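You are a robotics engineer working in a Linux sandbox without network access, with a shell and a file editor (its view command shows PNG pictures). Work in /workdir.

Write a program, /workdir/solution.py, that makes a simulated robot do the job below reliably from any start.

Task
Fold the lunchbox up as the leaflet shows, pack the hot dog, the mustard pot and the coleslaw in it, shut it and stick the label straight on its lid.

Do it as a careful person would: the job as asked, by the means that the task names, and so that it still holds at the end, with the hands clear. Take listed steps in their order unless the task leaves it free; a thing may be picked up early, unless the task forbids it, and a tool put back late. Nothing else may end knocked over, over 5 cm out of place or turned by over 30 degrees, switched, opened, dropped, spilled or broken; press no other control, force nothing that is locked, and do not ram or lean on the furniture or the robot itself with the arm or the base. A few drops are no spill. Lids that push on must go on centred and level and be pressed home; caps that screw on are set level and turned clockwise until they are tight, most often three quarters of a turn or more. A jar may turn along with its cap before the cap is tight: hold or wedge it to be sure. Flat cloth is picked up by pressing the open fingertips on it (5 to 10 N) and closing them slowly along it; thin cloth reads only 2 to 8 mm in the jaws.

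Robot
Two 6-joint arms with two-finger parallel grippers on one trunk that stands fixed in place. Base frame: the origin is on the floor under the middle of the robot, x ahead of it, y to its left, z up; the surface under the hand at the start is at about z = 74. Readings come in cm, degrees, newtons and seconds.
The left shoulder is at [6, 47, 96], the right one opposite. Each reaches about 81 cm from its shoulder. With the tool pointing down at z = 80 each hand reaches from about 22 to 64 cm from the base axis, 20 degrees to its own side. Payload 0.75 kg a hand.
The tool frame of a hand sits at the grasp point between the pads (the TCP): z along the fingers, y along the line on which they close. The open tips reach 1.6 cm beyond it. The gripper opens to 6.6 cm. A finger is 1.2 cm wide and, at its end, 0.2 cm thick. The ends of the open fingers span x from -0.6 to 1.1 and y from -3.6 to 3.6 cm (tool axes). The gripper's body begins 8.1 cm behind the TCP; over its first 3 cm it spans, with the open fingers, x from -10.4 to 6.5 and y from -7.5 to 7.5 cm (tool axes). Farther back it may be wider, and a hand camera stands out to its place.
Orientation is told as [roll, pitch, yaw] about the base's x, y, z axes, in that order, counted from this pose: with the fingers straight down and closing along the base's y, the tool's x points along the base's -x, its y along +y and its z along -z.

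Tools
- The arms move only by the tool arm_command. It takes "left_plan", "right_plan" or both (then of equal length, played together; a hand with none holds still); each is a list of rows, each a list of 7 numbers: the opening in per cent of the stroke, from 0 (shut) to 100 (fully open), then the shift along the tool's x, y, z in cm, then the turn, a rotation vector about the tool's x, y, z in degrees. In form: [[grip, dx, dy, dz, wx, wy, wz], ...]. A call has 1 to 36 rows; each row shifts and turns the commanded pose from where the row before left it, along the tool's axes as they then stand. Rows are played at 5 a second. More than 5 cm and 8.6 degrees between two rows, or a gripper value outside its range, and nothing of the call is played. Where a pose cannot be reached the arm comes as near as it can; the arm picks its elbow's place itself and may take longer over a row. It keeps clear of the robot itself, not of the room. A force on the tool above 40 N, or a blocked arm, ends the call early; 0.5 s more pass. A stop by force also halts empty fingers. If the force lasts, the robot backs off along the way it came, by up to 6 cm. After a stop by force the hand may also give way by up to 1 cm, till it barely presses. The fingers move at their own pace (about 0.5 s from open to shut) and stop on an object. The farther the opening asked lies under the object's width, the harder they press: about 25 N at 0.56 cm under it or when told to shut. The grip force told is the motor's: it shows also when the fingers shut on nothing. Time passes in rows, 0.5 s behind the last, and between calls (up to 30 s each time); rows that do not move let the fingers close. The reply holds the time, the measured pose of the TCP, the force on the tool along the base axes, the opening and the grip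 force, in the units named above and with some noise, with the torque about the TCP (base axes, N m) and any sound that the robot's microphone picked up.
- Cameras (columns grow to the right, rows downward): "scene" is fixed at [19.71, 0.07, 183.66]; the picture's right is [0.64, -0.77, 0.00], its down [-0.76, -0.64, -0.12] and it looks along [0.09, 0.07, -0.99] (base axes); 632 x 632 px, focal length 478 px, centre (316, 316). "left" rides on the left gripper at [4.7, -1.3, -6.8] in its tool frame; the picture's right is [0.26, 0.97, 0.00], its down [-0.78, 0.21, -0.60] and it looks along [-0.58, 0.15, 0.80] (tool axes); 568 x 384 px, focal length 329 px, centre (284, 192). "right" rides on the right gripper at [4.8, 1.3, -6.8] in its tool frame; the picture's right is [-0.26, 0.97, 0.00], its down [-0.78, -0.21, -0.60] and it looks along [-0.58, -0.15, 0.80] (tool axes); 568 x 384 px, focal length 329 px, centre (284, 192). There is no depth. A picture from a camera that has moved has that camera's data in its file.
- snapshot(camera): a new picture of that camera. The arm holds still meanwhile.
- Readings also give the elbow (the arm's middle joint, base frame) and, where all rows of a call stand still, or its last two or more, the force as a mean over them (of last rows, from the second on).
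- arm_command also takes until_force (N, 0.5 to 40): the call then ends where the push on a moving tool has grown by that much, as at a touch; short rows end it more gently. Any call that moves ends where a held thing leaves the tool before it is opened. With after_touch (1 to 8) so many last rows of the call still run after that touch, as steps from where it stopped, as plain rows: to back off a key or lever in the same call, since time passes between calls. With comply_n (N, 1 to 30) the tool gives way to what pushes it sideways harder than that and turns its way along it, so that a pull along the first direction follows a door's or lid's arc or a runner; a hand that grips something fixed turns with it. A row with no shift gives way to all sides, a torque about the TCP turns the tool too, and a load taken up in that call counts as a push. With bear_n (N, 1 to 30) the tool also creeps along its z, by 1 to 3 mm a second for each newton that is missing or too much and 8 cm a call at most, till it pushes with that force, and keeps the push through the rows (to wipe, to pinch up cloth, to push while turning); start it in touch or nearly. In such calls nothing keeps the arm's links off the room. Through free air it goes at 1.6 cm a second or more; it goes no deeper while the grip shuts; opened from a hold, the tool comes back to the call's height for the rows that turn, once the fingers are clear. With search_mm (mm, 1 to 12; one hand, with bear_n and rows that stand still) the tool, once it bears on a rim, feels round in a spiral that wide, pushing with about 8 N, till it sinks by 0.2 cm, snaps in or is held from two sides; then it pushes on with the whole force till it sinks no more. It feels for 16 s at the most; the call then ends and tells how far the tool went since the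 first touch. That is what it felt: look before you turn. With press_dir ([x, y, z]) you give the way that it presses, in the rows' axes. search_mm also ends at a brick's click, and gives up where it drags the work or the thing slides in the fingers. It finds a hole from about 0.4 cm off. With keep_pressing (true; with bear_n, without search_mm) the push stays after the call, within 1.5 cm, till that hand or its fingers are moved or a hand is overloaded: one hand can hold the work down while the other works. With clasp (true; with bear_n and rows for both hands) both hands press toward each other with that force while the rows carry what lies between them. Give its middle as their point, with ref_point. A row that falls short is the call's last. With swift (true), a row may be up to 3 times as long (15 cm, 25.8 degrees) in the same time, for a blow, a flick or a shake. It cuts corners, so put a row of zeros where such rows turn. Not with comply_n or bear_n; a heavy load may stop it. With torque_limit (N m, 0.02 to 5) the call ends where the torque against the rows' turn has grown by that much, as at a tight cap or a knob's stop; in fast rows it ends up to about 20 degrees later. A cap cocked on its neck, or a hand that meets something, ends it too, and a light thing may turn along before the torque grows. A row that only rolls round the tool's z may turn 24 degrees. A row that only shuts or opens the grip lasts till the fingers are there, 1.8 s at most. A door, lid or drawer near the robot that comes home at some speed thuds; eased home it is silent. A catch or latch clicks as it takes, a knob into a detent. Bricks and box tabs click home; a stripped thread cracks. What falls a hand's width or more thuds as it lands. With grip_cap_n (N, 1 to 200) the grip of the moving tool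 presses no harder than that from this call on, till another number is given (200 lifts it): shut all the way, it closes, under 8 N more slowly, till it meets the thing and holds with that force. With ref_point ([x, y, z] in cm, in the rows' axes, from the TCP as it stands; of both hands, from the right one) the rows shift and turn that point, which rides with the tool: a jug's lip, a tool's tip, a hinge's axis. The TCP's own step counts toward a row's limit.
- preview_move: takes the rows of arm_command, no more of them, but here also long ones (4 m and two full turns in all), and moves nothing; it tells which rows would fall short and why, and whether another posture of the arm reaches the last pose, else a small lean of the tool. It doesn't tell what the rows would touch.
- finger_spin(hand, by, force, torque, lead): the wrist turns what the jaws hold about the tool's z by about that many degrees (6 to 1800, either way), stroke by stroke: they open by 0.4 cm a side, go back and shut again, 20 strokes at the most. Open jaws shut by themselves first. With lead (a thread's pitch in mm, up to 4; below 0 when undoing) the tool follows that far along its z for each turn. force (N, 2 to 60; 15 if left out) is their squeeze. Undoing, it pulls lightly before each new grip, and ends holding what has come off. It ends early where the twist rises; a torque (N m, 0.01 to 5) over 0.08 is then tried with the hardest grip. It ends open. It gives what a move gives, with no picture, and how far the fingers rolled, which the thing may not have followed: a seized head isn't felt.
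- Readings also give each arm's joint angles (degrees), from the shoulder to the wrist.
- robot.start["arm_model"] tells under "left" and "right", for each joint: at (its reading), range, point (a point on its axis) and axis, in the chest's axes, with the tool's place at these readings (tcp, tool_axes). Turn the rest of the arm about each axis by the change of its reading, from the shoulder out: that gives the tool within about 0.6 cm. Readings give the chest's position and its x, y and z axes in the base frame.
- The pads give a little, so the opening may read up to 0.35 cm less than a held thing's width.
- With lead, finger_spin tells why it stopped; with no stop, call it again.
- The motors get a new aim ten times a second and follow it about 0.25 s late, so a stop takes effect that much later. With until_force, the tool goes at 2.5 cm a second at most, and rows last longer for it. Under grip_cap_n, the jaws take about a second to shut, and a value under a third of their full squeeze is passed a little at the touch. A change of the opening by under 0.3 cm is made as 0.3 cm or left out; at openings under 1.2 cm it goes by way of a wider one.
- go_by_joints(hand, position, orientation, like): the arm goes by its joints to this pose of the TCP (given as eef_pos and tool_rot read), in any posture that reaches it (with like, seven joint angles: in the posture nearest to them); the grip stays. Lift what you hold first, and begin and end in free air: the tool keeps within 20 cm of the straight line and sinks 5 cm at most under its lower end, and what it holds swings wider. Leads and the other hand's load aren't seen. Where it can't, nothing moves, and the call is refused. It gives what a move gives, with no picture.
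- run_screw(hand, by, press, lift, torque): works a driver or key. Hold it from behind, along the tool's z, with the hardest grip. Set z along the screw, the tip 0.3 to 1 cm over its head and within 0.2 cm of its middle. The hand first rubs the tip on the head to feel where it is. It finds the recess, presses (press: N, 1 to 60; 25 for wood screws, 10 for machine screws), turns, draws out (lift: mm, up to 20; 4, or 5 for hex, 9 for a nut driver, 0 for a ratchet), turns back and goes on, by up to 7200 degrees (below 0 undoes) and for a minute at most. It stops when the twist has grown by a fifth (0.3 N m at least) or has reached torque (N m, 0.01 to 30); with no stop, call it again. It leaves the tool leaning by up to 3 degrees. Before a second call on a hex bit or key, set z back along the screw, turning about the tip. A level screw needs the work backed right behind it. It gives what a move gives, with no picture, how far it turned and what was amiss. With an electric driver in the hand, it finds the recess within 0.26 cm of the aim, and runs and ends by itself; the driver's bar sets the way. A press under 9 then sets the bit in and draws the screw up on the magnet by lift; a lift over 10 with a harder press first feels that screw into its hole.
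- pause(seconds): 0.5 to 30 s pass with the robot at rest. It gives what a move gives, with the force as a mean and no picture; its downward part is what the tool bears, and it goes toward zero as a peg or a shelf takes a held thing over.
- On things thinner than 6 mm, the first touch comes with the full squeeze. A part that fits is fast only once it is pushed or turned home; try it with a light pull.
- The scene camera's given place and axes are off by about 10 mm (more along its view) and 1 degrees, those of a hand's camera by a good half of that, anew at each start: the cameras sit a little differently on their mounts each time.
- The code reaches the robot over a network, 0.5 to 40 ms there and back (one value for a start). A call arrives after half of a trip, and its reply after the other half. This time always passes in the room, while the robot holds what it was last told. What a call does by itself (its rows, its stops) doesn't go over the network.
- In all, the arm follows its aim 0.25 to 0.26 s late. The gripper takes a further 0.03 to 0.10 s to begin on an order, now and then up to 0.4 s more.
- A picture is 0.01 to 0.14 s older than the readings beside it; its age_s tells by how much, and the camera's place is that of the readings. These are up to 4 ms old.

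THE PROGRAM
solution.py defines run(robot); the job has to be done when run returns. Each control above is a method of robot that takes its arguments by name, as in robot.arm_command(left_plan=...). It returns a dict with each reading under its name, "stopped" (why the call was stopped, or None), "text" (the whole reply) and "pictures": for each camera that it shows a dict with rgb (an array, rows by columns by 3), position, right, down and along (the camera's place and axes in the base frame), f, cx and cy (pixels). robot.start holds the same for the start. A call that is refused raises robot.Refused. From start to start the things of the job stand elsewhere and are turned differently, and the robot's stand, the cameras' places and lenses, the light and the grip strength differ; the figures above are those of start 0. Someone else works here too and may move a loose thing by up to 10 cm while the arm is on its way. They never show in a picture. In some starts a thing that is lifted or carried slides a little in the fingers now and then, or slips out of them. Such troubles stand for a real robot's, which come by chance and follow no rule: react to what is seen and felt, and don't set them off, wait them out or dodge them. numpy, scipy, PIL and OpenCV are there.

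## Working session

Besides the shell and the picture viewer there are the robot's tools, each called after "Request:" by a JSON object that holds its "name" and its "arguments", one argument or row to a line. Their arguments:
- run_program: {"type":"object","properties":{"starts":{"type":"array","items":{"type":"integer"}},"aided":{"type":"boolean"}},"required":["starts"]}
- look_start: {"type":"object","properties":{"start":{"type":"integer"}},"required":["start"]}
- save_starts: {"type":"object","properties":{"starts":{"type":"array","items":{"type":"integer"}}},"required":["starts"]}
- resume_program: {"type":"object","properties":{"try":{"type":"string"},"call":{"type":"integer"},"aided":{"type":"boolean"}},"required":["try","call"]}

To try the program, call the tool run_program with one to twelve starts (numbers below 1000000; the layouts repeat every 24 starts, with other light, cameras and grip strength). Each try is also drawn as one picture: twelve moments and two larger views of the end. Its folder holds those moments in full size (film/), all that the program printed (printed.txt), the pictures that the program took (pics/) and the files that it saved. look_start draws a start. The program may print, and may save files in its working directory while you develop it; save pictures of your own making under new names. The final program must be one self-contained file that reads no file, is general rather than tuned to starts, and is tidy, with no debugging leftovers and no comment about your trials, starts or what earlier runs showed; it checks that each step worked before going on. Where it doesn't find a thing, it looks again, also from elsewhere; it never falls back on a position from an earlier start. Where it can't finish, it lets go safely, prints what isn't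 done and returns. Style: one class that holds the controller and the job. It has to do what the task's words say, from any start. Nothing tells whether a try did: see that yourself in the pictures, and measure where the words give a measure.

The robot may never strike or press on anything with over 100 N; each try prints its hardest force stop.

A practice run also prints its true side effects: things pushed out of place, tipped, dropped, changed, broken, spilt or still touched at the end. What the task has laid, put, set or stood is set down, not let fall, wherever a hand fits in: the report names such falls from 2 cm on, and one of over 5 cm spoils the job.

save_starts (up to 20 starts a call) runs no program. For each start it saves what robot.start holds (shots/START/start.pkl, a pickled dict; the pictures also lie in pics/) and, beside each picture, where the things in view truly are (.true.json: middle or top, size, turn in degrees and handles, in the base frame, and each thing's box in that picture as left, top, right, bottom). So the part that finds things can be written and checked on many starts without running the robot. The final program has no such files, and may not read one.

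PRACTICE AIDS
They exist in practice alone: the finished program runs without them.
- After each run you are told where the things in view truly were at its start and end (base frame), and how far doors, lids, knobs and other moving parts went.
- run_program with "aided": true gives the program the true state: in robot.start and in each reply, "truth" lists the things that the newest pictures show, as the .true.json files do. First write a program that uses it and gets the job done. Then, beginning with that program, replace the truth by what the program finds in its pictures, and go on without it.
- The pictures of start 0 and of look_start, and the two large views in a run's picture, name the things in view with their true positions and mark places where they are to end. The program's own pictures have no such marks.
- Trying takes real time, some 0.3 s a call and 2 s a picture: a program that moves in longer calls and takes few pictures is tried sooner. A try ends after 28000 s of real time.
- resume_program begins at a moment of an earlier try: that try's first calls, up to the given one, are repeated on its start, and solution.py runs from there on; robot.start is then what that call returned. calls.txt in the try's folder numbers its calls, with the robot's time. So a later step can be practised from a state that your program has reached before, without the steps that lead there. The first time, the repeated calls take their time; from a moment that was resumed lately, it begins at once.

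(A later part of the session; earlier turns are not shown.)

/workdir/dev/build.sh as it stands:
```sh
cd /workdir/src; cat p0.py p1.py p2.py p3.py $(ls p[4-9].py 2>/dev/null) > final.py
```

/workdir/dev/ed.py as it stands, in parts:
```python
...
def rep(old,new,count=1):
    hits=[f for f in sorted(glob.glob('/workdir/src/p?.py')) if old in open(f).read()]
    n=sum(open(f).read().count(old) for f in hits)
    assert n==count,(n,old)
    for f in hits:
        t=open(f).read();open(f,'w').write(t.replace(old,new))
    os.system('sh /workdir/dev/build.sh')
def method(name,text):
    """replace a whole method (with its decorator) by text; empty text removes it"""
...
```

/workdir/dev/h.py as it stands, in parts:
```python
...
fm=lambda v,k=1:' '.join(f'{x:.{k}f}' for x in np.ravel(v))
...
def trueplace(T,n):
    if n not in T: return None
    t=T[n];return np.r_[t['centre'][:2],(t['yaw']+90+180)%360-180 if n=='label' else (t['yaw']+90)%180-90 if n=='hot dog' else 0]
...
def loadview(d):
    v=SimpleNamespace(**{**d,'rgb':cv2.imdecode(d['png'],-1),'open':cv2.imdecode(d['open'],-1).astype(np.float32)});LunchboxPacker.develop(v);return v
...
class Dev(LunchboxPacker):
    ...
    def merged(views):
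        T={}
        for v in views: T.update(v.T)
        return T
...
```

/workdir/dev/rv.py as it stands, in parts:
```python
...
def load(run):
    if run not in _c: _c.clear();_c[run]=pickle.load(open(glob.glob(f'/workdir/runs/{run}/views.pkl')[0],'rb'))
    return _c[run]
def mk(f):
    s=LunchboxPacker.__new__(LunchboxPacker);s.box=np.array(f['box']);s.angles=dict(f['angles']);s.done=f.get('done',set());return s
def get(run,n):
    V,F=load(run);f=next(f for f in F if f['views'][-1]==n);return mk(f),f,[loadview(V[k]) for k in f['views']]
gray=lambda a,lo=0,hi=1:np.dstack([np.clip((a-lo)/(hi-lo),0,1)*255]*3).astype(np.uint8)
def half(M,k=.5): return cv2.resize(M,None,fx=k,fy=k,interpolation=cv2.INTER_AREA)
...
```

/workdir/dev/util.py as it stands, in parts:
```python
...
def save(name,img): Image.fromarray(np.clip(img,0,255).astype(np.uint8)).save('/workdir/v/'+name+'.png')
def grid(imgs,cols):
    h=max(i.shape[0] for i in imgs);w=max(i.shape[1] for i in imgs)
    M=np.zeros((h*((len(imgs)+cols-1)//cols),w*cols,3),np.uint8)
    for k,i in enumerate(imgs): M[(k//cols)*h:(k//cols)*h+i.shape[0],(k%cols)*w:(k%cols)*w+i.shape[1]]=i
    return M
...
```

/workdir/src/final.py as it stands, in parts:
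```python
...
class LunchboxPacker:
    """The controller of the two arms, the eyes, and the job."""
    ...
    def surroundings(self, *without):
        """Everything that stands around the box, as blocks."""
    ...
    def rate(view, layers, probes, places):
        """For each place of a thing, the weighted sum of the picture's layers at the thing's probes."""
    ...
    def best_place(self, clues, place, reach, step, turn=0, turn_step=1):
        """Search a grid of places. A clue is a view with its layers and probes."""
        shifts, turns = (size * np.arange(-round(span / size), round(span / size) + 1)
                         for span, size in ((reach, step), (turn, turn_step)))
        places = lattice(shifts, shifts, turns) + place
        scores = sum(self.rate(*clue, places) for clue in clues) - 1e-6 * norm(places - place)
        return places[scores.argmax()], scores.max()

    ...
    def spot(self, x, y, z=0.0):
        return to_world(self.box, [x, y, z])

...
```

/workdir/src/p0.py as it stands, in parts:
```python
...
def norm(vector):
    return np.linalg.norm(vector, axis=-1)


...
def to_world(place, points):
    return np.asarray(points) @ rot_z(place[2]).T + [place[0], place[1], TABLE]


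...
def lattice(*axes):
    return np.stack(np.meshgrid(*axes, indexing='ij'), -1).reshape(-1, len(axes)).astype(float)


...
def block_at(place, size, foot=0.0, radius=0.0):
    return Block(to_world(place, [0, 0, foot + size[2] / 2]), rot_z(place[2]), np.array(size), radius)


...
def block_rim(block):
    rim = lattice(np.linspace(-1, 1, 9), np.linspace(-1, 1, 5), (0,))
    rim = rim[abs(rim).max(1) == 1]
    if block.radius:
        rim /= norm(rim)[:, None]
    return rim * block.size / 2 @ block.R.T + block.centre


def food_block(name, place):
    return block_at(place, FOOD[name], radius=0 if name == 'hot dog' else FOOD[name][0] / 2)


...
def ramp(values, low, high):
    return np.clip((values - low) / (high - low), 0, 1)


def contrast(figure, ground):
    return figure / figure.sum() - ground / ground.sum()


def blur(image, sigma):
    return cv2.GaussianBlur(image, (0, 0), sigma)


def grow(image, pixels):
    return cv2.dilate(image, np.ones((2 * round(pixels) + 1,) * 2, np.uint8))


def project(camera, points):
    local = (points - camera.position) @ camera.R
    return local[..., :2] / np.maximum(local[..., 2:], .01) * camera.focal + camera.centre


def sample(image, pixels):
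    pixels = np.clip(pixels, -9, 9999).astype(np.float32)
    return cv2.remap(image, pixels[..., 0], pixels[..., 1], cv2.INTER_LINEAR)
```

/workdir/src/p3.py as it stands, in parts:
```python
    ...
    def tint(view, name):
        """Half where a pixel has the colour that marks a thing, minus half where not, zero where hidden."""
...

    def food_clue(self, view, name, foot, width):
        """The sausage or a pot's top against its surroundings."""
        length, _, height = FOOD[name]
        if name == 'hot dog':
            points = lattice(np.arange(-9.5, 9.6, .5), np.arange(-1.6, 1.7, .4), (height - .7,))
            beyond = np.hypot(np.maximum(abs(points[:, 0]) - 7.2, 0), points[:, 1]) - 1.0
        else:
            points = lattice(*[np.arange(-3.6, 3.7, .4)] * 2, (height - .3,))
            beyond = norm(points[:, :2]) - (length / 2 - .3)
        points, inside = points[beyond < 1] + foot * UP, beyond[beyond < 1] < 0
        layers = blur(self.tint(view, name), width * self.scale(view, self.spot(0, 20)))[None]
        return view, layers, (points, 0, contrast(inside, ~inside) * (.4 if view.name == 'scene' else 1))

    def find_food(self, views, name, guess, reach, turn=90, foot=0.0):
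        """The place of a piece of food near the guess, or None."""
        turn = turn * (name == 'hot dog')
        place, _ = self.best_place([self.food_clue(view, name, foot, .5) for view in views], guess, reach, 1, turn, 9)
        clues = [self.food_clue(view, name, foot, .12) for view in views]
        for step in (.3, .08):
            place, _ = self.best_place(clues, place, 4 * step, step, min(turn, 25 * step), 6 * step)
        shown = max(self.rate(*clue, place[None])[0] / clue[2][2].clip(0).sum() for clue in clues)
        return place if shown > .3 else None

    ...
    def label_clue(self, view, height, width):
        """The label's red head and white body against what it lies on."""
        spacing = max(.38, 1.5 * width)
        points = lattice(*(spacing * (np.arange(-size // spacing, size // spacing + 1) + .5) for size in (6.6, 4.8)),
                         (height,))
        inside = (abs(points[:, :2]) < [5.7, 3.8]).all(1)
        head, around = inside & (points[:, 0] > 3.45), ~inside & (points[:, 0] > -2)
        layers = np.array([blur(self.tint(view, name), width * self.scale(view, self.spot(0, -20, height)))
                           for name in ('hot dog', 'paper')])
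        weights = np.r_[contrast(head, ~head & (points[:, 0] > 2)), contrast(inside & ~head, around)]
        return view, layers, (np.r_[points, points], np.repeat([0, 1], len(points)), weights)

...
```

```bash
cd /workdir; cat src/p5.py; sed -n 34,70p src/p2.py; cat dev/rv.py dev/ed.py
```

```text
    # ---- Packing

    def packed(self, name):
        return (abs(to_local(self.box, to_world(self.food[name], ZERO))) < [6, 9, 1]).all()

    def way_in(self, name, aside=0.0):
        """Open poses from beside the lid down to the place of a piece of food in the box."""
        x, y, azimuth, tilt = PACKING[name]
        R = self.facing(azimuth, tilt)
        release = pose_at(self.spot(x, y + aside, 1.3) + R[:, 2] * [1, 1, 0], R, min(STROKE, FOOD[name][1] + .8))
        return [shifted(release, self.toward(*shift)) for shift in ((-2.5, 5, 7.3), (0, 2, 7.3), (0, 0, 7), ZERO)]

    def look_inside(self, name):
        """Where a piece of food lies in the box."""
        self.survey('left')
        self.travel({'left': self.lookout('left', self.spot(0, 0, 3), self.box[2] - 30, 15, 18)})
        place = self.find_food([self.look('left')], name, np.r_[self.box[:2], self.box[2] + 90], 9, 27, .3)
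        if place is not None:
            self.food[name] = place
        if place is None or not self.packed(name):
            raise RuntimeError(f'the {name} is not in the box')
        return to_local(self.box, to_world(place, ZERO))

    def pack(self, name):
        def plan():
            grips = [(room - self.strain('left', pose), pose)
                     for pose, _, room in self.food_grips(name, PACKING[name][3:])]
            if not grips:
                raise RuntimeError(f'there is no room to take the {name}')
            return max(grips, key=lambda grip: grip[0])[1]

        if name == 'hot dog':
            self.hold_box('right', PACKING_PLACE)
            self.go('right', pressed(self.handle(), 10))
        else:
            self.release_box()
            self.survey()
        self.seek_food(name)
        if not self.packed(name):
            *way, release = self.way_in(name)
            lifted, beside = raised(self.pick(name, plan), 4.4), pose_at(self.spot(-3, 25, 5.4), release.R)
            self.carry(name, lifted, *self.sweep('left', lifted, beside), speed=12)
            self.carry(name, raised(beside, 3.2), *way, speed=12)
            self.set_down(name, release)
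            self.go('left', *way[::-1], speed=8, grip_cap_n=200)
        x, y, _ = self.look_inside(name)
        if name == 'hot dog' and x < 2:
            self.settle_hot_dog(y)
        del self.food[name]
        self.done.add(name)

    def settle_hot_dog(self, aside):
        """Centre the hot dog between the sides, then slide it to the back, where the hand has no room."""
        def at(x, z, lean=0):
            return pose_at(self.spot(x, 0, z), rot_z(self.box[2]) @ rot_y(-lean) @ aim(*PACKING['hot dog'][2:]))

        if abs(aside) > .4:
            down, (*way, release) = self.way_in('hot dog', np.clip(aside, -4, 4)), self.way_in('hot dog')
            self.travel({'left': down[0]})
            self.go('left', *down, speed=8)
            self.go('left', shifted(down[-1], gap=0), dwell=6, grip_cap_n=5)
            self.set_down('hot dog', release)
            self.go('left', *way[::-1], speed=8, grip_cap_n=200)
        self.travel({'left': at(-4, 9)})
        self.go('left', at(-4, 1.8), at(-2, 1.8, 3), at(.55, 1.8, 9), at(-.7, 1.8, 5), at(-2, 9), speed=5)

    # ---- The lid

    def fold_wing(self, hand):
        """Turn a wing in with one finger and squeeze it against the lid to set its crease."""
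        def at(angle):
            give = 2 * ramp(angle - rest, 0, 40) * max(cos(angle), -.15)
            x, y = WALL - give - 4.2 * sin(angle), 9.2 - .5 * ramp(angle, 60, 120) + 4.2 * cos(angle)
            pose = self.inward(hand, x + .25 * cos(angle), y + .25 * sin(angle), 12.3, 70,
                               np.interp(angle, [20, 90], [22, 0]), 0)
            return pose_at(pose.p, pose.R, 5.5 if angle < 100 else 6.9 - x, -np.sign(pose.R[:, 1] @ self.toward(1, 0)))

        self.hold_box(OTHER[hand], LID_PLACE)
        self.go(OTHER[hand], pressed(self.handle(), 18))
        outward, rest = self.toward(0, 8 * SIDE[hand]), self.angles[f'{hand} wing']
        self.travel({hand: shifted(at(rest - 30), outward)})
        self.expect(f'{hand} wing', 92, 30, 130)
        self.go(hand, at(rest - 30))
        self.go(hand, *map(at, np.linspace(rest - 30, 90, 8)), speed=5)
        self.go(hand, *map(at, (105, 120, 135, 150)), speed=2.5, dwell=2)
        self.call('pause', seconds=10)
        self.go(hand, at(135), at(110), at(88), shifted(at(88), outward), speed=8)
        self.doubt('lid', 'flap')
        self.survey()

    @staticmethod
    def on_flap(lid, flap, radius, off=0.0):
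        """x and z of a point at a radius from the tuck flap's crease and some way off its outer face."""
        return (WALL - LID * sin(lid) - radius * sin(lid + flap) + off * cos(lid + flap),
                WALL + LID * cos(lid) + radius * cos(lid + flap) + off * sin(lid + flap))

    def fold_flap(self):
        def at(lid, flap, gap=0.0, radius=1.4):
            x, z = self.on_flap(lid, flap, radius)
            return self.inward('left', x, 4, z, 22, roll=0, lean=-lid - flap, gap=gap)

        self.hold_box('right', LID_PLACE)
        lid, flap = self.angles['lid'], self.angles['flap']
        self.travel({'left': at(lid, flap, STROKE, 7.5)})
        self.go('left', at(lid, flap, STROKE))
        self.pinch('left', 'tuck flap')
        self.expect('lid', 5, -30, 45)
        self.expect('flap', 54, -20, 100)
        self.go('left', *(at(np.interp(share, [0, .4], [lid, -5]), flap + share * (110 - flap))
                          for share in np.linspace(0, 1, 12)[1:]), dwell=5)
        self.go('left', at(5, 80), at(15, 55))
        self.go('left', at(8, 56), at(8, 56, 4), at(8, 56, 4), at(8, 56, 4, 8), speed=8)
        self.survey()

    def shut_lid(self):
        """Ride the flap's crease with a finger on either side, and steer the flap behind the front wall."""
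        def astride(x, z, lean, gap, finger, force):
            pose = self.inward('left', x, -1.5, z, 13, roll=0, lean=lean)
            return pose_at(pose.p, pose.R, gap, finger * np.sign(pose.R[:, 1] @ self.toward(1, 0)), -force * UP)

        def by_flap(lid, flap, force=0, gap=6.2, off=.25):
            x, z = self.on_flap(lid, flap, 4, off)
            depth = .15 - (x - WALL) * cos(lid) - (z - WALL) * sin(lid)
            lean = np.degrees(np.arccos(np.clip(depth / gap, -1, 1))) - lid
            return astride(x, z, min(np.interp(lid, [0, 30], [-10, 0]), lean), gap, -1, force)

        def by_lid(lid, lean, radius):
            return astride(WALL - radius * sin(lid), WALL + .25 + radius * cos(lid), lean, STROKE, 1, 5)

        def backstop(x, y, z=4.5):
            return self.inward('right', x, y, z, 55, 25, 110)

        self.release_box()
        self.survey()
        lid, flap = self.angles['lid'], self.angles['flap']
        self.travel({'left': by_flap(lid, flap - 4, off=2), 'right': backstop(10, 14, 10)})
        self.go('right', backstop(8.5, 7, 6), backstop(7.1, 6))
        self.expect('lid', 90, -10, 95)
        self.expect('flap', 89, -20, 120)
        self.go('left', by_flap(lid, flap + 6), by_flap(max(lid, .6 * lid + 9), 92, 4), by_flap(max(lid, 25), 102, 4),
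                speed=5)
        for angle, fold in ((36, 110), (48, 114), (60, 116), (68, 114)):
            self.trim('left')
            self.go('left', by_flap(angle, fold, 5, 4.9), speed=4)
        self.trim('left')
        self.go('left', by_lid(71, -22, 8.2), speed=3, dwell=2)
        self.go('left', by_lid(80, -8, 8.2), by_lid(90, 0, 9), speed=2, dwell=5)
        self.bias['left'] = np.zeros(6)
        self.move({'left': [raised(self.goal['left'], 6)], 'right': [backstop(9, 7, 6), backstop(10, 14, 10)]})
        self.survey()
        if self.angles['lid'] > 86:
            self.done.add('shut')

    # ---- The label

    def at_label(self, grip, bend, gap=5.0, back=0.0):
        """The lower fingertip under the label's overhanging end when that is bent up by some angle."""
        R = rot_z(self.label[2]) @ grip
        edge = to_world(self.label, [-2.9 - 2.8 * cos(bend) - back, 0, LABEL_HEIGHT + 2.8 * sin(bend)])
        inward = rot_z(self.label[2]) @ (grip[:, 2] * [1, 0, 1])
        return pose_at(edge + 1.3 * inward / norm(inward), R, gap, -np.sign(R[2, 1]))

    def over_lid(self, grip, angle, gap=0.0):
        """The lower fingertip when the label rises at an angle from its far end on the lid."""
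        R = rot_z(self.box[2]) @ rot_y(np.degrees(np.arcsin(abs(grip[2, 1]))) - 50) @ grip
        point = self.spot(5.9 - 9.65 * cos(angle), LABEL_Y, 6.4 + 9.65 * sin(angle))
        return pose_at(point, R, gap, -np.sign(R[2, 1]))

    def take_label(self):
        """Scoop the overhanging end up with one finger, pinch it and peel the label off its feeder."""
        def axes(tilt, swing, roll):
            return rot_y(-tilt) @ rot_x(swing) @ aim(0, 0, roll)

        def merit(option):
            poses = [shifted(self.at_label(axes(*option), 0, back=.5), share * peel) for share in (0, .4, .8, 1.3)]
            poses += [raised(self.over_lid(axes(*option), 52), 5), self.over_lid(axes(*option), 10)]
            room = min(self.room('right', pose, self.surroundings('label', 'feeder')) for pose in poses)
            if room < -50:
                return -np.inf
            joints = np.array([self.solve('right', pose) for pose in poses])
            ease = min(joints[:, 4].min(), 20) + .5 * min(joints[:, 2].min(), 36) - .03 * np.ptp(joints, axis=0).max()
            strain = max(self.strain('right', pose) for pose in poses)
            return 40 * min(room, .5) + 2 * ease - 20 * strain + option[0] - .2 * abs(option[1])

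        self.seek_label()
        self.travel({'right': self.lookout('right', to_world(self.label, LABEL_HEIGHT * UP), self.label[2], 8, 21)})
        place = self.find_label([self.look('right')], self.label, 2, 8)
        if place is None:
            raise RuntimeError('the label is not where it was seen')
        self.label, peel = place, rot_z(place[2]) @ [5.6, 0, 10.7]
        tilt, swing, roll = max(itertools.product((40, 35, 30, 25), (-12, 0, 12, 24, 36), (-90, 90)), key=merit)
        at = partial(self.at_label, axes(tilt, swing, roll))
        self.travel({'right': raised(at(0, back=.5), 4)})
        self.go('right', at(0, back=.5), speed=6)
        self.go('right', *map(at, np.linspace(0, 90 - tilt, 5)),
                *(at(90 - tilt, gap) for gap in (4, 3, 2, 1, 0, 0, 0)), speed=2)
        self.go('right', shifted(self.goal['right'], peel), speed=4)
        return axes(tilt, swing, roll)

    def stick_label(self):
        """Land the label's far end on the lid, lay the rest down after it, and press it on all along."""
        def dab(x):
            return self.inward('left', x, LABEL_Y, 6.3, lean=np.interp(x, [-5, 4], [-6, 9]), gap=3.5)

        laying = partial(self.over_lid, self.take_label())
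        self.survey('left')
        self.travel({'left': shifted(dab(0), self.toward(0, 24, 8))})
        self.go('right', *self.sweep('right', self.goal['right'], raised(laying(52), 5)), raised(laying(52), 2), speed=16)
        self.go('right', laying(52), speed=3, dwell=2)
        self.go('right', *map(laying, (45, 38, 31, 24, 17, 10)), speed=4)
        self.pin('left', dab(4.2), 8)
        self.go('right', *(laying(10, gap) for gap in (1, 2, 2, 2)))
        self.go('right', *(shifted(laying(10, 2), self.toward(x, 0, z)) for x, z in ((-1.5, -.4), (-3, 1.2))), speed=2)
        self.go('right', raised(self.goal['right'], 6))
        self.travel({'right': self.parked('right')})
        self.done.add('label laid')
        self.go('left', *(pose for x in np.linspace(5.2, -4.8, 11) for pose in (
            raised(dab(x + .5), .9), raised(dab(x), .5), dab(x), *[pressed(dab(x), 6)] * 2, raised(dab(x), .6))))
        self.go('left', raised(self.goal['left'], 5))
        place = self.find_label(self.survey(), np.r_[self.spot(.2, LABEL_Y)[:2], self.box[2]], 5, 24, WALL)
        if place is None:
            raise RuntimeError('the label is not on the lid')
        self.done.add('labelled')

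    # ---- The whole job

    def next_step(self):
        """The first thing that is not yet as it should be, and the step that sees to it."""
        angles, done = self.angles, self.done
        begun = any(angles[f'{hand} back ear'] > 45 for hand in HANDS)
        steps = [('find the blank', 'calibrated' in done, self.calibrate),
                 ('make room', 'laid out' in done, self.lay_out),
                 ('raise the back wall', begun or angles['back'] >= 68 and angles['front'] >= 12, self.fold_back),
                 ('raise the front wall', begun or angles['front'] >= 70, self.fold_front)]
        steps += [(f'fold the {hand} ears', min(angles[f'{hand} front ear'], angles[f'{hand} back ear']) >= 70,
                   partial(self.fold_ears, hand)) for hand in ('right', 'left')]
        steps += [(f'lock the {hand} side', f'{hand} side' in done, partial(self.fold_side, hand)) for hand in HANDS]
        steps += [(f'pack the {name}', name in done, partial(self.pack, name)) for name in FOOD]
        if 'shut' not in done:
            steps += [(f'fold the {hand} wing', angles[f'{hand} wing'] >= 80, partial(self.fold_wing, hand))
                      for hand in ('right', 'left')]
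            steps += [('fold the tuck flap', angles['flap'] >= 35, self.fold_flap), ('shut the lid', False, self.shut_lid)]
        steps.append(('stick the label on', 'labelled' in done, self.stick_label))
        return [(what, step) for what, finished, step in steps if not finished]

    def let_go(self):
        """Put down what is carried, open the fingers and draw both hands back."""
        self.hold, self.bias = None, {hand: np.zeros(6) for hand in HANDS}
        if self.carried:
            hand, pose = self.carried
            self.carried = None
            self.go(hand, raised(self.goal[hand], max(0, pose.p[2] + 8 - self.goal[hand].p[2])), raised(pose, 8, 0),
                    raised(pose, 0, 0), pose, dwell=3)
        for hand in HANDS:
            if .1 < self.measured(hand).gap < 3:
                self.grip(hand, 3, grip_cap_n=200)
        self.travel({hand: self.parked(hand) for hand in HANDS})
        for hand in HANDS:
            self.anchor(hand, self.parked(hand))

    def attempt(self, what, step):
        self.tries[what] += 1
        try:
            if 'upset' in self.done:
                self.let_go()
                if 'calibrated' in self.done:
                    self.survey()
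                self.done.remove('upset')
            step()
        except (RuntimeError, ValueError) as trouble:
            print(f'While trying to {what}: {trouble}')
            self.done.add('upset')

    def work(self):
        steps = self.next_step()
        while steps and self.tries[steps[0][0]] < 5:
            self.attempt(*steps[0])
            steps = self.next_step()
        self.done.discard('upset')
        self.attempt('let go', self.let_go)
        print('Not done: ' + ', '.join(what for what, _ in steps) if steps else 'The lunchbox is packed and labelled.')


def run(robot):
    LunchboxPacker(robot).work()
    def develop(view):
        """Add balanced colours, and a map that is 1 on card, -1 on the table and 0 on anything dark."""
        camera, colours = view.camera, blur(view.rgb.astype(np.float32), .7)
        pixels = np.dstack(np.meshgrid(np.arange(colours.shape[1]), np.arange(colours.shape[0])))
        rays = np.dstack([(pixels - camera.centre) / camera.focal, np.ones(colours.shape[:2])]) @ camera.R.T
        ground = camera.position + rays * (TABLE - camera.position[2]) / np.minimum(rays[..., 2:], -1e-3)
        view.bench = (ground[..., 0] > 8) & (ground[..., 0] < 64) & (abs(ground[..., 1] - 3) < 50)
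        table = colours[view.bench][::7] if view.bench.mean() > .03 else colours.reshape(-1, 3)[::7]
        white = np.median(table[table.sum(1) >= .93 * np.percentile(table.sum(1), 97)], axis=0)
        view.colours = colours / np.maximum(white, 60).astype(np.float32)
        view.light = view.colours.mean(2) + .015
        view.warm = (view.colours[..., 0] - view.colours[..., 2]) / (3 * view.light)
        card = ramp(view.warm - .05 * ramp(view.light, .5, .3), .05, .08)
        view.card = (card - (1 - card) * ramp(view.light, .45, .6)) * view.open

    def viewpoint(self, hand, target, R, height):
        """The open hand with these axes, at this height, looking at the target as nearly as it can."""
        gaze, camera = R @ GAZE[hand], R @ (CAMERA[hand] - TIP)
        point = target - gaze * (target[2] - TABLE - height - camera[2]) / gaze[2] - camera
        point[0] = np.clip(point[0], 24, 54)
        for share in np.linspace(0, 1, 21):
            pose = pose_at(point + ([34, 24 * SIDE[hand], point[2]] - point) * share, R, STROKE)
            if self.room(hand, pose, []) > 0 and self.solve(hand, pose)[2] > 40:
                break
        return pose

    def lookout(self, hand, target, azimuth, tilt, height):
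        """The handiest pose from which the camera looks at the target in the given direction."""
        blocks = self.surroundings() + self.card_blocks()
        neighbour = cKDTree(hand_points(OTHER[hand], self.goal[OTHER[hand]]))
        straighten = Rotation.align_vectors([UP, [0, 1, 0]], [GAZE[hand], [0, 1, 0]], [100, 1])[0].as_matrix()

        def merit(pose):
            room = self.room(hand, pose, blocks)
            if room < -50:
                return -1e6
            room = min(room, neighbour.query(hand_points(hand, pose))[0].min() - 2)
"""offline replay of the finders"""
from h import *
from util import save
_c={}
def load(run):
    if run not in _c: _c.clear();_c[run]=pickle.load(open(glob.glob(f'/workdir/runs/{run}/views.pkl')[0],'rb'))
    return _c[run]
def mk(f):
    s=LunchboxPacker.__new__(LunchboxPacker);s.box=np.array(f['box']);s.angles=dict(f['angles']);s.done=f.get('done',set());return s
def get(run,n):
    V,F=load(run);f=next(f for f in F if f['views'][-1]==n);return mk(f),f,[loadview(V[k]) for k in f['views']]
gray=lambda a,lo=0,hi=1:np.dstack([np.clip((a-lo)/(hi-lo),0,1)*255]*3).astype(np.uint8)
def half(M,k=.5): return cv2.resize(M,None,fx=k,fy=k,interpolation=cv2.INTER_AREA)
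if __name__=='__main__':
    ims=[]
    for a in sys.argv[2:]:
        s,f,views=get(sys.argv[1],int(a));q=s.fit_box(views,f['hinges'],*f['a'],**f['k']);print(q,{SH[n]:round(s.angles[n]) for n in f['hinges']})
        ims+=[overlay(s,v) for v in views]
        if len(sys.argv)==3: ims+=[show(s,v,gray(v.card,-1,1)) for v in views]+[show(s,v,gray(np.max(v.edges,0)+.2*v.known)) for v in views]
    save('a',half(grid(ims,3),.7))
import glob,os
def rep(old,new,count=1):
    hits=[f for f in sorted(glob.glob('/workdir/src/p?.py')) if old in open(f).read()]
    n=sum(open(f).read().count(old) for f in hits)
    assert n==count,(n,old)
    for f in hits:
        t=open(f).read();open(f,'w').write(t.replace(old,new))
    os.system('sh /workdir/dev/build.sh')
def method(name,text):
    """replace a whole method (with its decorator) by text; empty text removes it"""
    import re
    for f in sorted(glob.glob('/workdir/src/p?.py')):
        t=open(f).read();m=re.search(r'^(    @staticmethod\n)?    def '+name+r'\(.*?\n(?=^    (def |@|# ----)|^\S|\Z)',t,re.S|re.M)
        if m:
            tail='\n'*(len(m.group(0))-len(m.group(0).rstrip('\n')))
            open(f,'w').write(t[:m.start()]+(text.strip('\n')+tail if text else '')+t[m.end():]);os.system('sh /workdir/dev/build.sh');return
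    raise KeyError(name)
```

```bash
cd /workdir/dev; cat > /tmp/a.py <<'EOF'
import sys; sys.path.insert(0,'/workdir/dev')
from rv import *
ims=[]
for d in sorted(sum((glob.glob(f'/workdir/runs/{p}*/views.pkl') for p in ['082','083','089','097']),[])):
    run=d.split('/')[-2];V,F=load(run);k=0
    for f in F:
        if f['kind']!='food' or f['a'][0]!='hot dog': continue
        v=loadview(V[f['views'][0]]);t=trueplace(v.T,'hot dog')
        if t is None: continue
        k+=1
        if k not in (2,) and not f['k'] and len(f['a'])<5: continue
        t=t+f['shift']*[1,1,0]
        g=np.dstack(np.meshgrid(np.arange(-10,10,.07),np.arange(-4,4,.07)));g=np.dstack([g,np.full(g.shape[:2],2.9)])
        px=project(v.camera,to_world(t,g))
        ims+=[sample(v.rgb,px),gray(sample(LunchboxPacker.tint(v,'hot dog'),px),-.5,.5)]
print(len(ims))
save('a',grid(ims[:24],4))
EOF
python3 /tmp/a.py
```

```text
26
```

View /workdir/v/a.png

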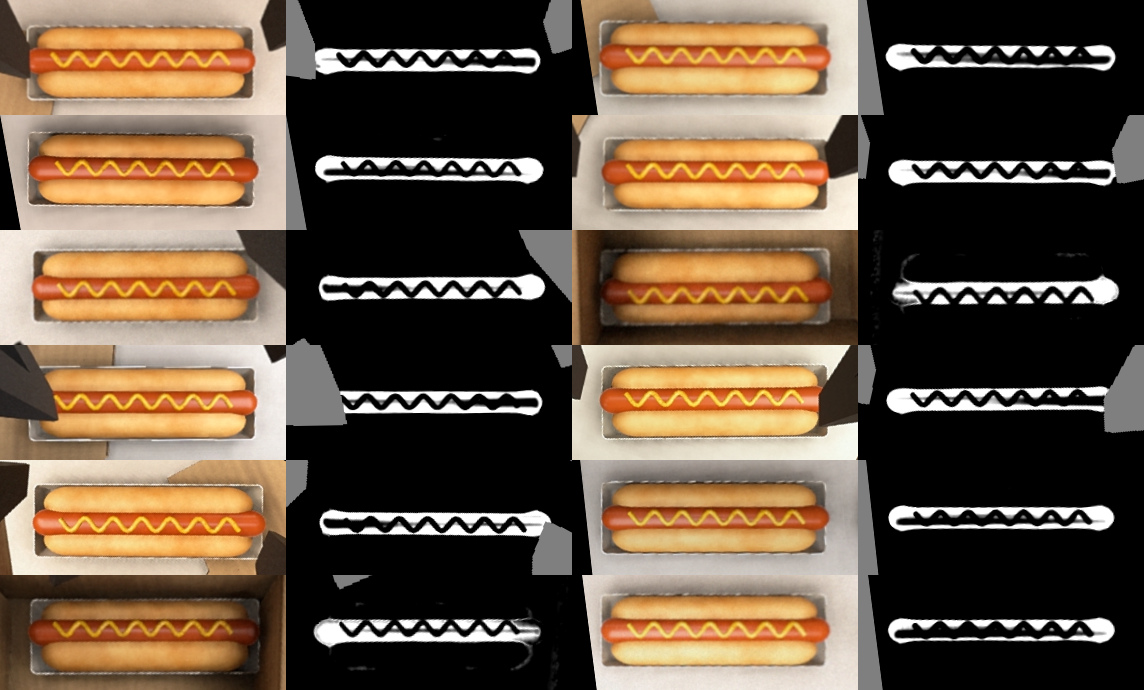

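```bash
cd /workdir/dev; python3 - <<'EOF'
from ed import *
method('food_clue','''
    def food_clue(self, view, name, near, width):
        """The sausage or a pot's top, with its highlights filled in, against its surroundings."""
        length, _, height = FOOD[name]
        if name == 'hot dog':
            points = lattice(np.arange(-9.5, 9.6, .5), np.arange(-1.6, 1.7, .32), (height - .7,))
            beyond = np.hypot(np.maximum(abs(points[:, 0]) - 7.1, 0), points[:, 1]) - .8
        else:
            points = lattice(*[np.arange(-3.6, 3.7, .4)] * 2, (height - .3,))
            beyond = norm(points[:, :2]) - (length / 2 - .3)
        points, inside = points[beyond < 1] + (near[2] - TABLE) * UP, beyond[beyond < 1] < 0
        scale = self.scale(view, near)
        filled = -grow(-grow(self.tint(view, name), .45 * scale), .45 * scale)
        weights = contrast(inside, ~inside) * (.4 if view.name == 'scene' else 1)
        return view, blur(filled, width * scale)[None], (points, 0, weights)
''')
rep('''        turn = turn * (name == 'hot dog')
        place, _ = self.best_place([self.food_clue(view, name, foot, .5) for view in views], guess, reach, 1, turn, 9)
        clues = [self.food_clue(view, name, foot, .12) for view in views]''','''        turn, near = turn * (name == 'hot dog'), to_world(guess, foot * UP)
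        place, _ = self.best_place([self.food_clue(view, name, near, .5) for view in views], guess, reach, 1, turn, 9)
        clues = [self.food_clue(view, name, near, .12) for view in views]''')
EOF
time python3 ev.py food 08[239] 097
```

```text
083_start0 [39] hot dog 1.6 0.0 1.0 0.68
083_start12 [34, 35] hot dog MISS 0.28 -13.2 0.9 69.0
083_start12 [39] hot dog 0.6 1.2 0.5 0.71
083_start14 [39] hot dog 0.3 -2.3 -0.5 0.65
083_start14 [257] hot dog 0.7 -0.2 0.0 0.70
083_start23 [34, 35] hot dog MISS 0.23 -15.8 -0.3 84.0
083_start9 [34, 35] hot dog 0.8 -3.0 -0.3 0.57
083_start9 [34, 35] mustard pot 0.3 -0.6 0.0 0.69
083_start9 [37] mustard pot 0.8 -0.4 0.0 0.89
083_start9 [39] mustard pot 0.7 -0.7 0.0 0.93
083_start9 [50] hot dog 0.7 -2.0 -0.5 0.65
083_start9 [72, 73] hot dog 0.6 -0.0 -0.8 0.89
083_start9 [72, 73] mustard pot 0.7 -0.0 0.0 0.92
089_start23 [268] hot dog 0.7 0.0 0.0 0.74
089_start23 [332] mustard pot MISS 0.27 -1.8 -3.8 -90.1
097_start14 [257] hot dog 0.7 -0.2 0.0 0.72
097_start14 [279, 280] coleslaw -0.7 -0.1 0.0 0.53
hot dog 44 mean 0.19 -0.18 -0.02 0.74 sd 0.35 0.67 0.46 0.12 min score 0.51 0.53 0.54 0.55 0.56
coleslaw 44 mean -0.07 -0.09 0.00 0.85 sd 0.20 0.15 0.00 0.09 min score 0.53 0.56 0.65 0.68 0.68
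mustard pot 43 mean 0.03 -0.12 0.00 0.78 sd 0.25 0.20 0.00 0.14 min score 0.41 0.43 0.45 0.49 0.53
real	0m19.359s
user	0m34.403s
sys	0m0.559s
```

```bash
cd /workdir/dev; cat > fv.py <<'EOF'
"""fv.py run:view ... : show food/label fits"""
from rv import *
ims=[]
for a in sys.argv[1:]:
    run,n=a.split(':')[:2];V,F=load(run);nm=a.split(':')[2:]
    f=next(f for f in F if f['kind']!='box' and int(n) in f['views'] and (not nm or str(f['a'][0]).startswith(nm[0])));s=mk(f);views=[loadview(V[k]) for k in f['views']];v=views[f['views'].index(int(n))]
    name=f['a'][0] if f['kind']=='food' else 'paper'
    p=(s.find_food if f['kind']=='food' else s.find_label)(views,*f['a'],**f['k']);im=v.rgb.copy()
    if p is not None:
        P=block_rim(food_block(name,p))+[0,0,1.2] if name in FOOD else block_rim(block_at(p,(11.4,7.6,.1),f['a'][3] if len(f['a'])>3 else LABEL_HEIGHT))
        for u in project(v.camera,P): cv2.circle(im,tuple(np.rint(u).astype(int).tolist()),2,(0,255,0),-1)
    ims+=[cv2.resize(im,(568,384)),cv2.resize(gray(s.tint(v,name),-.5,.5),(568,384))]
save('a',half(grid(ims,4),.55))
EOF
python3 fv.py 083_start0:39 083_start12:34:hot 083_start14:39 083_start23:34:hot 083_start9:50 089_start23:332
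```

```text
(no output)
```

View /workdir/v/a.png

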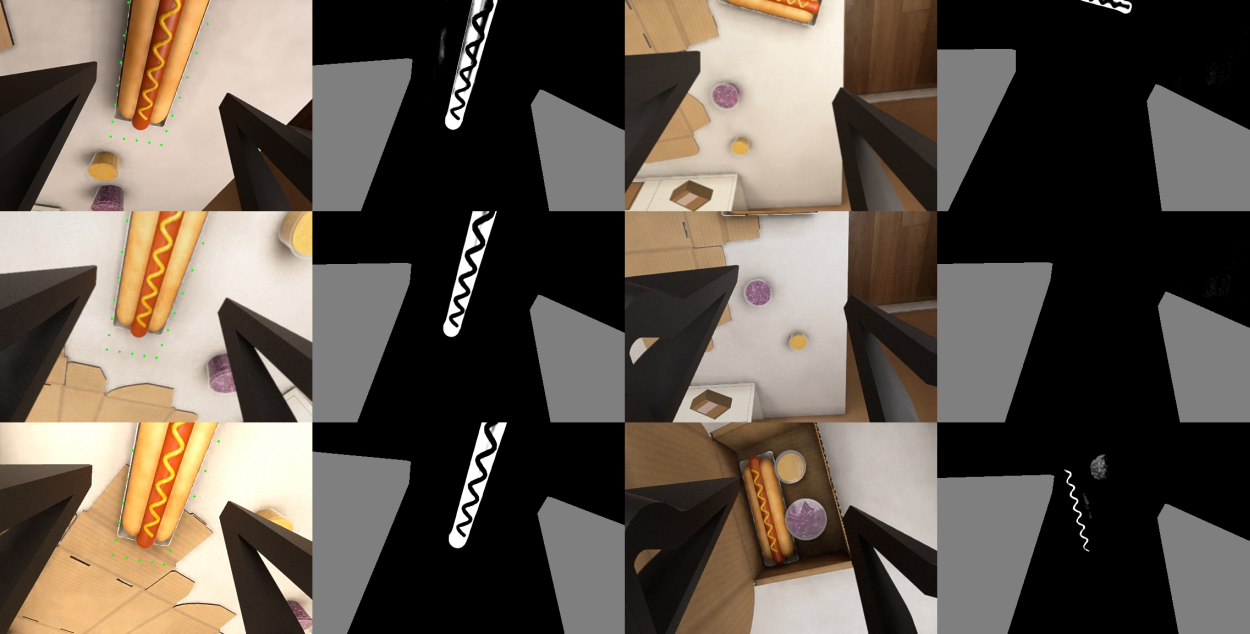

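```bash
cd /workdir/dev; cat > /tmp/a.py <<'EOF'
import sys; sys.path.insert(0,'/workdir/dev')
from rv import *
S={}
for d in sorted(sum((glob.glob(f'/workdir/runs/{p}*/views.pkl') for p in ['07[5-9]','08[0-3]','089','097']),[])):
    run=d.split('/')[-2];V,F=load(run);seen=set()
    for f in F:
        if f['kind']!='food': continue
        for n in f['views']:
            if n in seen: continue
            seen.add(n);v=loadview(V[n])
            for nm,key,P in (('mustard pot','pot',lattice(np.arange(-1,1.1,.25),np.arange(-1,1.1,.25),(2.4,))),('hot dog','bun',lattice(np.arange(-5,5,.5),(-1.7,-1.4,1.4,1.7),(2.6,))),('coleslaw','slaw',lattice(np.arange(-1.5,1.6,.25),np.arange(-1.5,1.6,.25),(3.1,)))):
                t=trueplace(v.T,nm)
                if t is None: continue
                ins=v.T[nm]['centre'][2]-TABLE-FOOD[nm][2]/2>.2
                px=project(v.camera,to_world(t+f['shift']*[1,1,0],P))[None];ok=sample(v.open,px)[0]>.99
                if ok.mean()<.9: continue
                c=sample(v.colours,px)[0][ok];l=c.mean(1)+.015;r,g,b=(c/3/l[:,None]).T
                if np.median(l)<.15: continue
                S.setdefault((key,v.name=='scene',ins),[]).append(np.median([l,r,g,b,2*g-r-b,(r-g)/(r-b+1e-6),r-b],1))
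            m=(v.card>.99)&v.bench
            if m.sum()>3000:
                c=v.colours[m];l=c.mean(1)+.015;r,g,b=(c/3/l[:,None]).T
                for dark in (0,1):
                    k=(l<.45)==dark
                    if k.sum()>1500: S.setdefault(('card',v.name=='scene',bool(dark)),[]).append(np.median(np.array([l,r,g,b,2*g-r-b,(r-g)/(r-b+1e-6),r-b])[:,k],1))
print('light r g b 2g-r-b hue sat')
for k in sorted(S):
    a=np.array(S[k]);print(k,len(a))
    for q in (3,50,97): print('    ',fm(np.percentile(a,q,axis=0),3))
EOF
python3 /tmp/a.py
```

```text
light r g b 2g-r-b hue sat
('bun', False, False) 30
     0.755 0.386 0.340 0.198 0.040 0.246 0.142
     0.823 0.422 0.345 0.216 0.052 0.379 0.206
     0.881 0.441 0.351 0.245 0.070 0.416 0.244
('bun', False, True) 9
     0.640 0.453 0.331 0.186 0.017 0.453 0.264
     0.652 0.455 0.333 0.188 0.022 0.457 0.267
     0.668 0.458 0.334 0.191 0.026 0.468 0.272
('bun', True, False) 20
     0.705 0.373 0.337 0.194 0.031 0.164 0.115
     0.779 0.419 0.344 0.217 0.053 0.367 0.204
     0.908 0.447 0.352 0.258 0.072 0.439 0.252
('bun', True, True) 4
     0.651 0.438 0.330 0.193 0.014 0.423 0.232
     0.687 0.446 0.335 0.201 0.028 0.448 0.246
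     0.732 0.453 0.339 0.205 0.039 0.473 0.259
('card', False, False) 77
     0.507 0.399 0.326 0.192 0.004 0.317 0.151
     0.714 0.410 0.332 0.232 0.018 0.445 0.179
     0.788 0.452 0.353 0.248 0.078 0.487 0.260
('card', False, True) 31
     0.208 0.394 0.258 0.072 -0.186 0.474 0.169
     0.370 0.562 0.287 0.123 -0.069 0.621 0.443
     0.410 0.623 0.324 0.217 0.011 0.663 0.552
('card', True, False) 27
     0.517 0.395 0.325 0.226 0.005 0.423 0.142
     0.703 0.400 0.332 0.247 0.017 0.441 0.152
     0.762 0.420 0.334 0.252 0.022 0.487 0.194
('card', True, True) 9
     0.329 0.423 0.319 0.197 -0.001 0.479 0.211
     0.352 0.433 0.320 0.202 0.002 0.496 0.230
     0.382 0.435 0.323 0.212 0.008 0.503 0.237
('pot', False, False) 59
     0.691 0.402 0.346 0.175 0.059 0.258 0.175
     0.764 0.430 0.355 0.194 0.086 0.320 0.236
     0.827 0.448 0.360 0.226 0.100 0.366 0.273
('pot', False, True) 6
     0.719 0.410 0.343 0.198 0.050 0.290 0.192
     0.765 0.417 0.350 0.217 0.069 0.337 0.200
     0.837 0.425 0.358 0.219 0.094 0.376 0.227
('pot', True, False) 23
     0.667 0.372 0.345 0.153 0.052 0.205 0.106
     0.798 0.419 0.357 0.207 0.089 0.300 0.213
     0.908 0.462 0.363 0.266 0.111 0.326 0.309
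('pot', True, True) 1
     0.815 0.416 0.356 0.209 0.087 0.288 0.207
     0.815 0.416 0.356 0.209 0.087 0.288 0.207
     0.815 0.416 0.356 0.209 0.087 0.288 0.207
('slaw', False, False) 48
     0.525 0.355 0.267 0.323 -0.175 1.916 0.015
     0.595 0.368 0.271 0.336 -0.162 3.048 0.032
     0.670 0.382 0.281 0.344 -0.132 5.227 0.060
('slaw', False, True) 6
     0.544 0.355 0.280 0.334 -0.134 3.285 0.019
     0.558 0.355 0.284 0.334 -0.121 3.381 0.021
     0.570 0.356 0.285 0.337 -0.117 3.908 0.023
('slaw', True, False) 24
     0.515 0.353 0.251 0.330 -0.219 2.370 0.016
     0.592 0.371 0.270 0.336 -0.164 2.944 0.034
     0.730 0.376 0.292 0.345 -0.103 4.672 0.044
('slaw', True, True) 3
     0.537 0.358 0.274 0.331 -0.150 2.573 0.025
     0.646 0.358 0.288 0.331 -0.112 2.602 0.027
     0.666 0.362 0.289 0.337 -0.110 3.513 0.028
```

```bash
cd /workdir/dev; ls ../shots | wc -l; ls ../runs/*/views.pkl | sed 's/.*runs.//; s/.views.pkl//' | tr '\n' ' '; python3 - <<'EOF'
from ed import *
method('tint','''
    @staticmethod
    def tint(view, name):
        """From 0 to 1, how much each pixel has the colour that marks a thing."""
        red, green, blue = np.moveaxis(view.colours, 2, 0) / (3 * view.light)
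        sausage = ramp(red - np.maximum(green, blue), .18, .28) * ramp(view.light, .15, .25)
        if name == 'coleslaw':
            return ramp(np.minimum(red, blue) - green, .01, .04) * ramp(view.light, .15, .25)
        if name == 'mustard pot':
            return ramp(2 * green - red - blue, .025, .06) * ramp(green - blue, .08, .115) * ramp(view.light, .4, .55)
        return sausage if name == 'hot dog' else ramp(view.light, .55, .75) * ramp(view.warm, .1, .06)
''')
method('food_clue','''
    def food_clue(self, view, name, near, width):
        """The sausage or a pot's top against its surroundings."""
        length, _, height = FOOD[name]
        scale = self.scale(view, near)
        found = self.tint(view, name)
        if name == 'hot dog':
            found = -grow(-grow(found, .45 * scale), .45 * scale)
            points = lattice(np.arange(-9.5, 9.6, .5), np.arange(-1.6, 1.7, .32), (height - .7,))
            beyond = np.hypot(np.maximum(abs(points[:, 0]) - 7.1, 0), points[:, 1]) - .8
        else:
            found = found * (1 - grow(ramp(blur(self.tint(view, 'hot dog'), .3 * scale), .2, .4), scale))
            points = lattice(*[np.arange(-3.6, 3.7, .4)] * 2, (height - .3,))
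            beyond = norm(points[:, :2]) - (length / 2 - .4)
        points, inside = points[beyond < 1] + (near[2] - TABLE) * UP, beyond[beyond < 1] < 0
        layers = np.array([blur(layer * view.open, width * scale) for layer in (found, 1.3 * found - .3)])
        return view, layers, (points, 1 * inside, contrast(inside, ~inside) * (.4 if view.name == 'scene' else 1))
''')
rep("""blur(self.tint(view, name), width * self.scale(view, self.spot(0, -20, height)))
                           for name""","""blur((self.tint(view, name) - .5) * view.open, width * scale) for name""")
rep("""        layers = np.array([blur((self.tint""","""        scale = self.scale(view, self.spot(0, -20, height))
        layers = np.array([blur((self.tint""")
EOF
cat > fp.py <<'EOF'
"""true and best false scores of the food finder, view by view"""
from rv import *
R={}
for d in sorted(sum((glob.glob(f'/workdir/runs/{p}*/views.pkl') for p in sys.argv[1:]),[])):
    run=d.split('/')[-2];V,F=load(run);seen=set()
    for f in F:
        if f['kind']!='food': continue
        s=mk(f);nm,guess,reach=f['a'][:3];foot=f['a'][4] if len(f['a'])>4 else 0
        views=[loadview(V[n]) for n in f['views']];t=trueplace(Dev.merged(views),nm)
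        if t is None: continue
        t=t+f['shift']*[1,1,0]
        for v in views:
            c=s.food_clue(v,nm,to_world(guess,foot*UP),.12);k=1/c[2][2].clip(0).sum()
            P=lattice(*[np.arange(-max(reach,8),max(reach,8),.7)]*2,np.arange(-90,90,10) if nm=='hot dog' else (0,))+guess*[1,1,0];P=P[norm((P-t)[:,:2])>(14 if nm=='hot dog' else 4)]
            sc=s.rate(*c,P)*k;R.setdefault((nm,v.name=='scene'),[]).append((s.best_place([c],t,1,.2,2*(nm=='hot dog'))[1]*k,sc.max(),f'{run}:{v.n}'))
for k,r in sorted(R.items()):
    print(k,len(r),'true',fm(np.percentile([a[0] for a in r],[10,25,50]),2),[f'{a:.2f} {c}' for a,b,c in sorted(r) if a>.15][:3],'\n    false',[f'{b:.2f} {c}' for a,b,c in sorted(r,key=lambda x:-x[1])[:3]])
EOF
time python3 fp.py 07[5-9] 08[0-39] 097; python3 ev.py food 08[239] 097
```

```text
24
082_start1 082_start4 083_start0 083_start12 083_start14 083_start23 083_start3 083_start9 085_start14 086_start23 087_start23 088_start23 089_start23 091_start23 092_start23 093_start23 095_start14 096_start14 097_start14 083_start0 [39] hot dog 0.5 -0.1 1.0 0.68
083_start12 [34, 35] hot dog MISS 0.24 -13.2 0.9 69.0
083_start12 [39] hot dog 0.6 1.2 0.5 0.71
083_start23 [34, 35] hot dog MISS 0.06 -15.8 -0.3 84.0
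083_start3 [50] coleslaw 0.3 -0.6 0.0 0.64
083_start9 [34, 35] hot dog 0.8 -3.0 -0.3 0.55
083_start9 [37] mustard pot 0.8 -0.4 0.0 0.91
083_start9 [39] mustard pot 0.7 -0.7 0.0 0.93
083_start9 [50] hot dog 0.7 -2.0 -0.5 0.64
083_start9 [72, 73] mustard pot 0.7 -0.0 0.0 0.90
097_start14 [279, 280] coleslaw -0.5 0.0 0.0 0.51
hot dog 44 mean 0.12 -0.15 -0.01 0.72 sd 0.25 0.58 0.40 0.14 min score 0.37 0.45 0.50 0.51 0.51
coleslaw 44 mean -0.08 -0.12 0.00 0.83 sd 0.19 0.17 0.00 0.08 min score 0.51 0.61 0.64 0.73 0.77
mustard pot 44 mean 0.03 -0.13 0.00 0.83 sd 0.25 0.20 0.00 0.11 min score 0.35 0.52 0.61 0.65 0.68Traceback (most recent call last):
  File "/workdir/dev/fp.py", line 15, in <module>
    sc=s.rate(*c,P)*k;R.setdefault((nm,v.name=='scene'),[]).append((s.best_place([c],t,1,.2,2*(nm=='hot dog'))[1]*k,sc.max(),f'{run}:{v.n}'))
                                                                                                                    ~~~~~~^^
    return umr_maximum(a, axis, None, out, keepdims, initial, where)
ValueError: zero-size array to reduction operation maximum which has no identity

real	0m1.474s
user	0m2.580s
sys	0m0.132s
```

```bash
cd /workdir/dev; sed -i 's/sc.max()/sc.max(initial=0)/' fp.py; cat > /tmp/a.py <<'EOF'
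import sys; sys.path.insert(0,'/workdir/dev')
from rv import *
for run,n in (('083_start9',50),('083_start12',39)):
    s,f,views=get(run,n);v=views[0];t=trueplace(v.T,'hot dog')+f['shift']*[1,1,0];print(t,f['a'],f['shift'])
    for w in (.5,.12):
        c=s.food_clue(v,'hot dog',to_world(t,ZERO),w)
        P=np.array([np.r_[to_world(t,[x,0,0])[:2],t[2]] for x in np.arange(-3,3.1,.5)])
        print(fm([max(s.rate(*c,np.array([np.r_[to_world(p,[0,y,0])[:2],p[2]] for y in np.arange(-1,1,.1)]))) for p in P],2))
EOF
python3 /tmp/a.py; time python3 fp.py 08[0-39] 097
```

```text
[ 29.85  51.45 -82.  ] ('hot dog', array([ 29.85,  51.45, -82.  ]), 3, 18) [-0.75 -0.55 -0.39]
0.23 0.25 0.26 0.28 0.30 0.32 0.34 0.36 0.38 0.38 0.38 0.37 0.36
0.40 0.43 0.46 0.48 0.51 0.54 0.59 0.64 0.66 0.65 0.64 0.63 0.63
[26.76 40.91 69.  ] ('hot dog', array([26.76, 40.91, 69.  ]), 3, 18) [-0.34  0.01  0.29]
0.30 0.31 0.33 0.35 0.37 0.40 0.42 0.43 0.43 0.42 0.41 0.40 0.39
0.49 0.52 0.55 0.57 0.60 0.65 0.70 0.70 0.69 0.68 0.67 0.66 0.65
('coleslaw', False) 44 true 0.77 0.81 0.85 ['0.53 083_start14:279', '0.57 097_start14:279', '0.62 083_start3:50'] 
    false ['0.00 082_start1:38', '0.00 082_start1:52', '0.00 082_start1:54']
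('coleslaw', True) 21 true 0.65 0.67 0.74 ['0.44 083_start9:73', '0.64 082_start4:39', '0.65 082_start4:71'] 
    false ['0.11 082_start4:39', '0.08 082_start4:71', '0.03 083_start3:88']
('hot dog', False) 46 true 0.50 0.63 0.71 ['0.24 083_start12:34', '0.37 083_start12:77', '0.42 082_start4:70'] 
    false ['0.01 082_start4:70', '0.01 083_start3:34', '0.01 083_start12:77']
('hot dog', True) 21 true -0.12 -0.04 0.01 ['0.22 083_start3:88', '0.22 089_start23:264', '0.23 083_start3:78'] 
    false ['0.00 082_start1:39', '0.00 082_start1:82', '0.00 082_start1:91']
('mustard pot', False) 44 true 0.65 0.79 0.85 ['0.35 089_start23:332', '0.51 082_start1:65', '0.59 089_start23:314'] 
    false ['0.07 083_start0:34', '0.05 083_start12:34', '0.05 083_start9:34']
('mustard pot', True) 21 true 0.00 0.72 0.80 ['0.71 082_start4:71', '0.71 097_start14:304', '0.72 083_start14:35'] 
    false ['0.10 083_start3:35', '0.07 083_start14:35', '0.07 083_start12:78']
real	0m24.338s
user	0m46.088s
sys	0m0.527s
```

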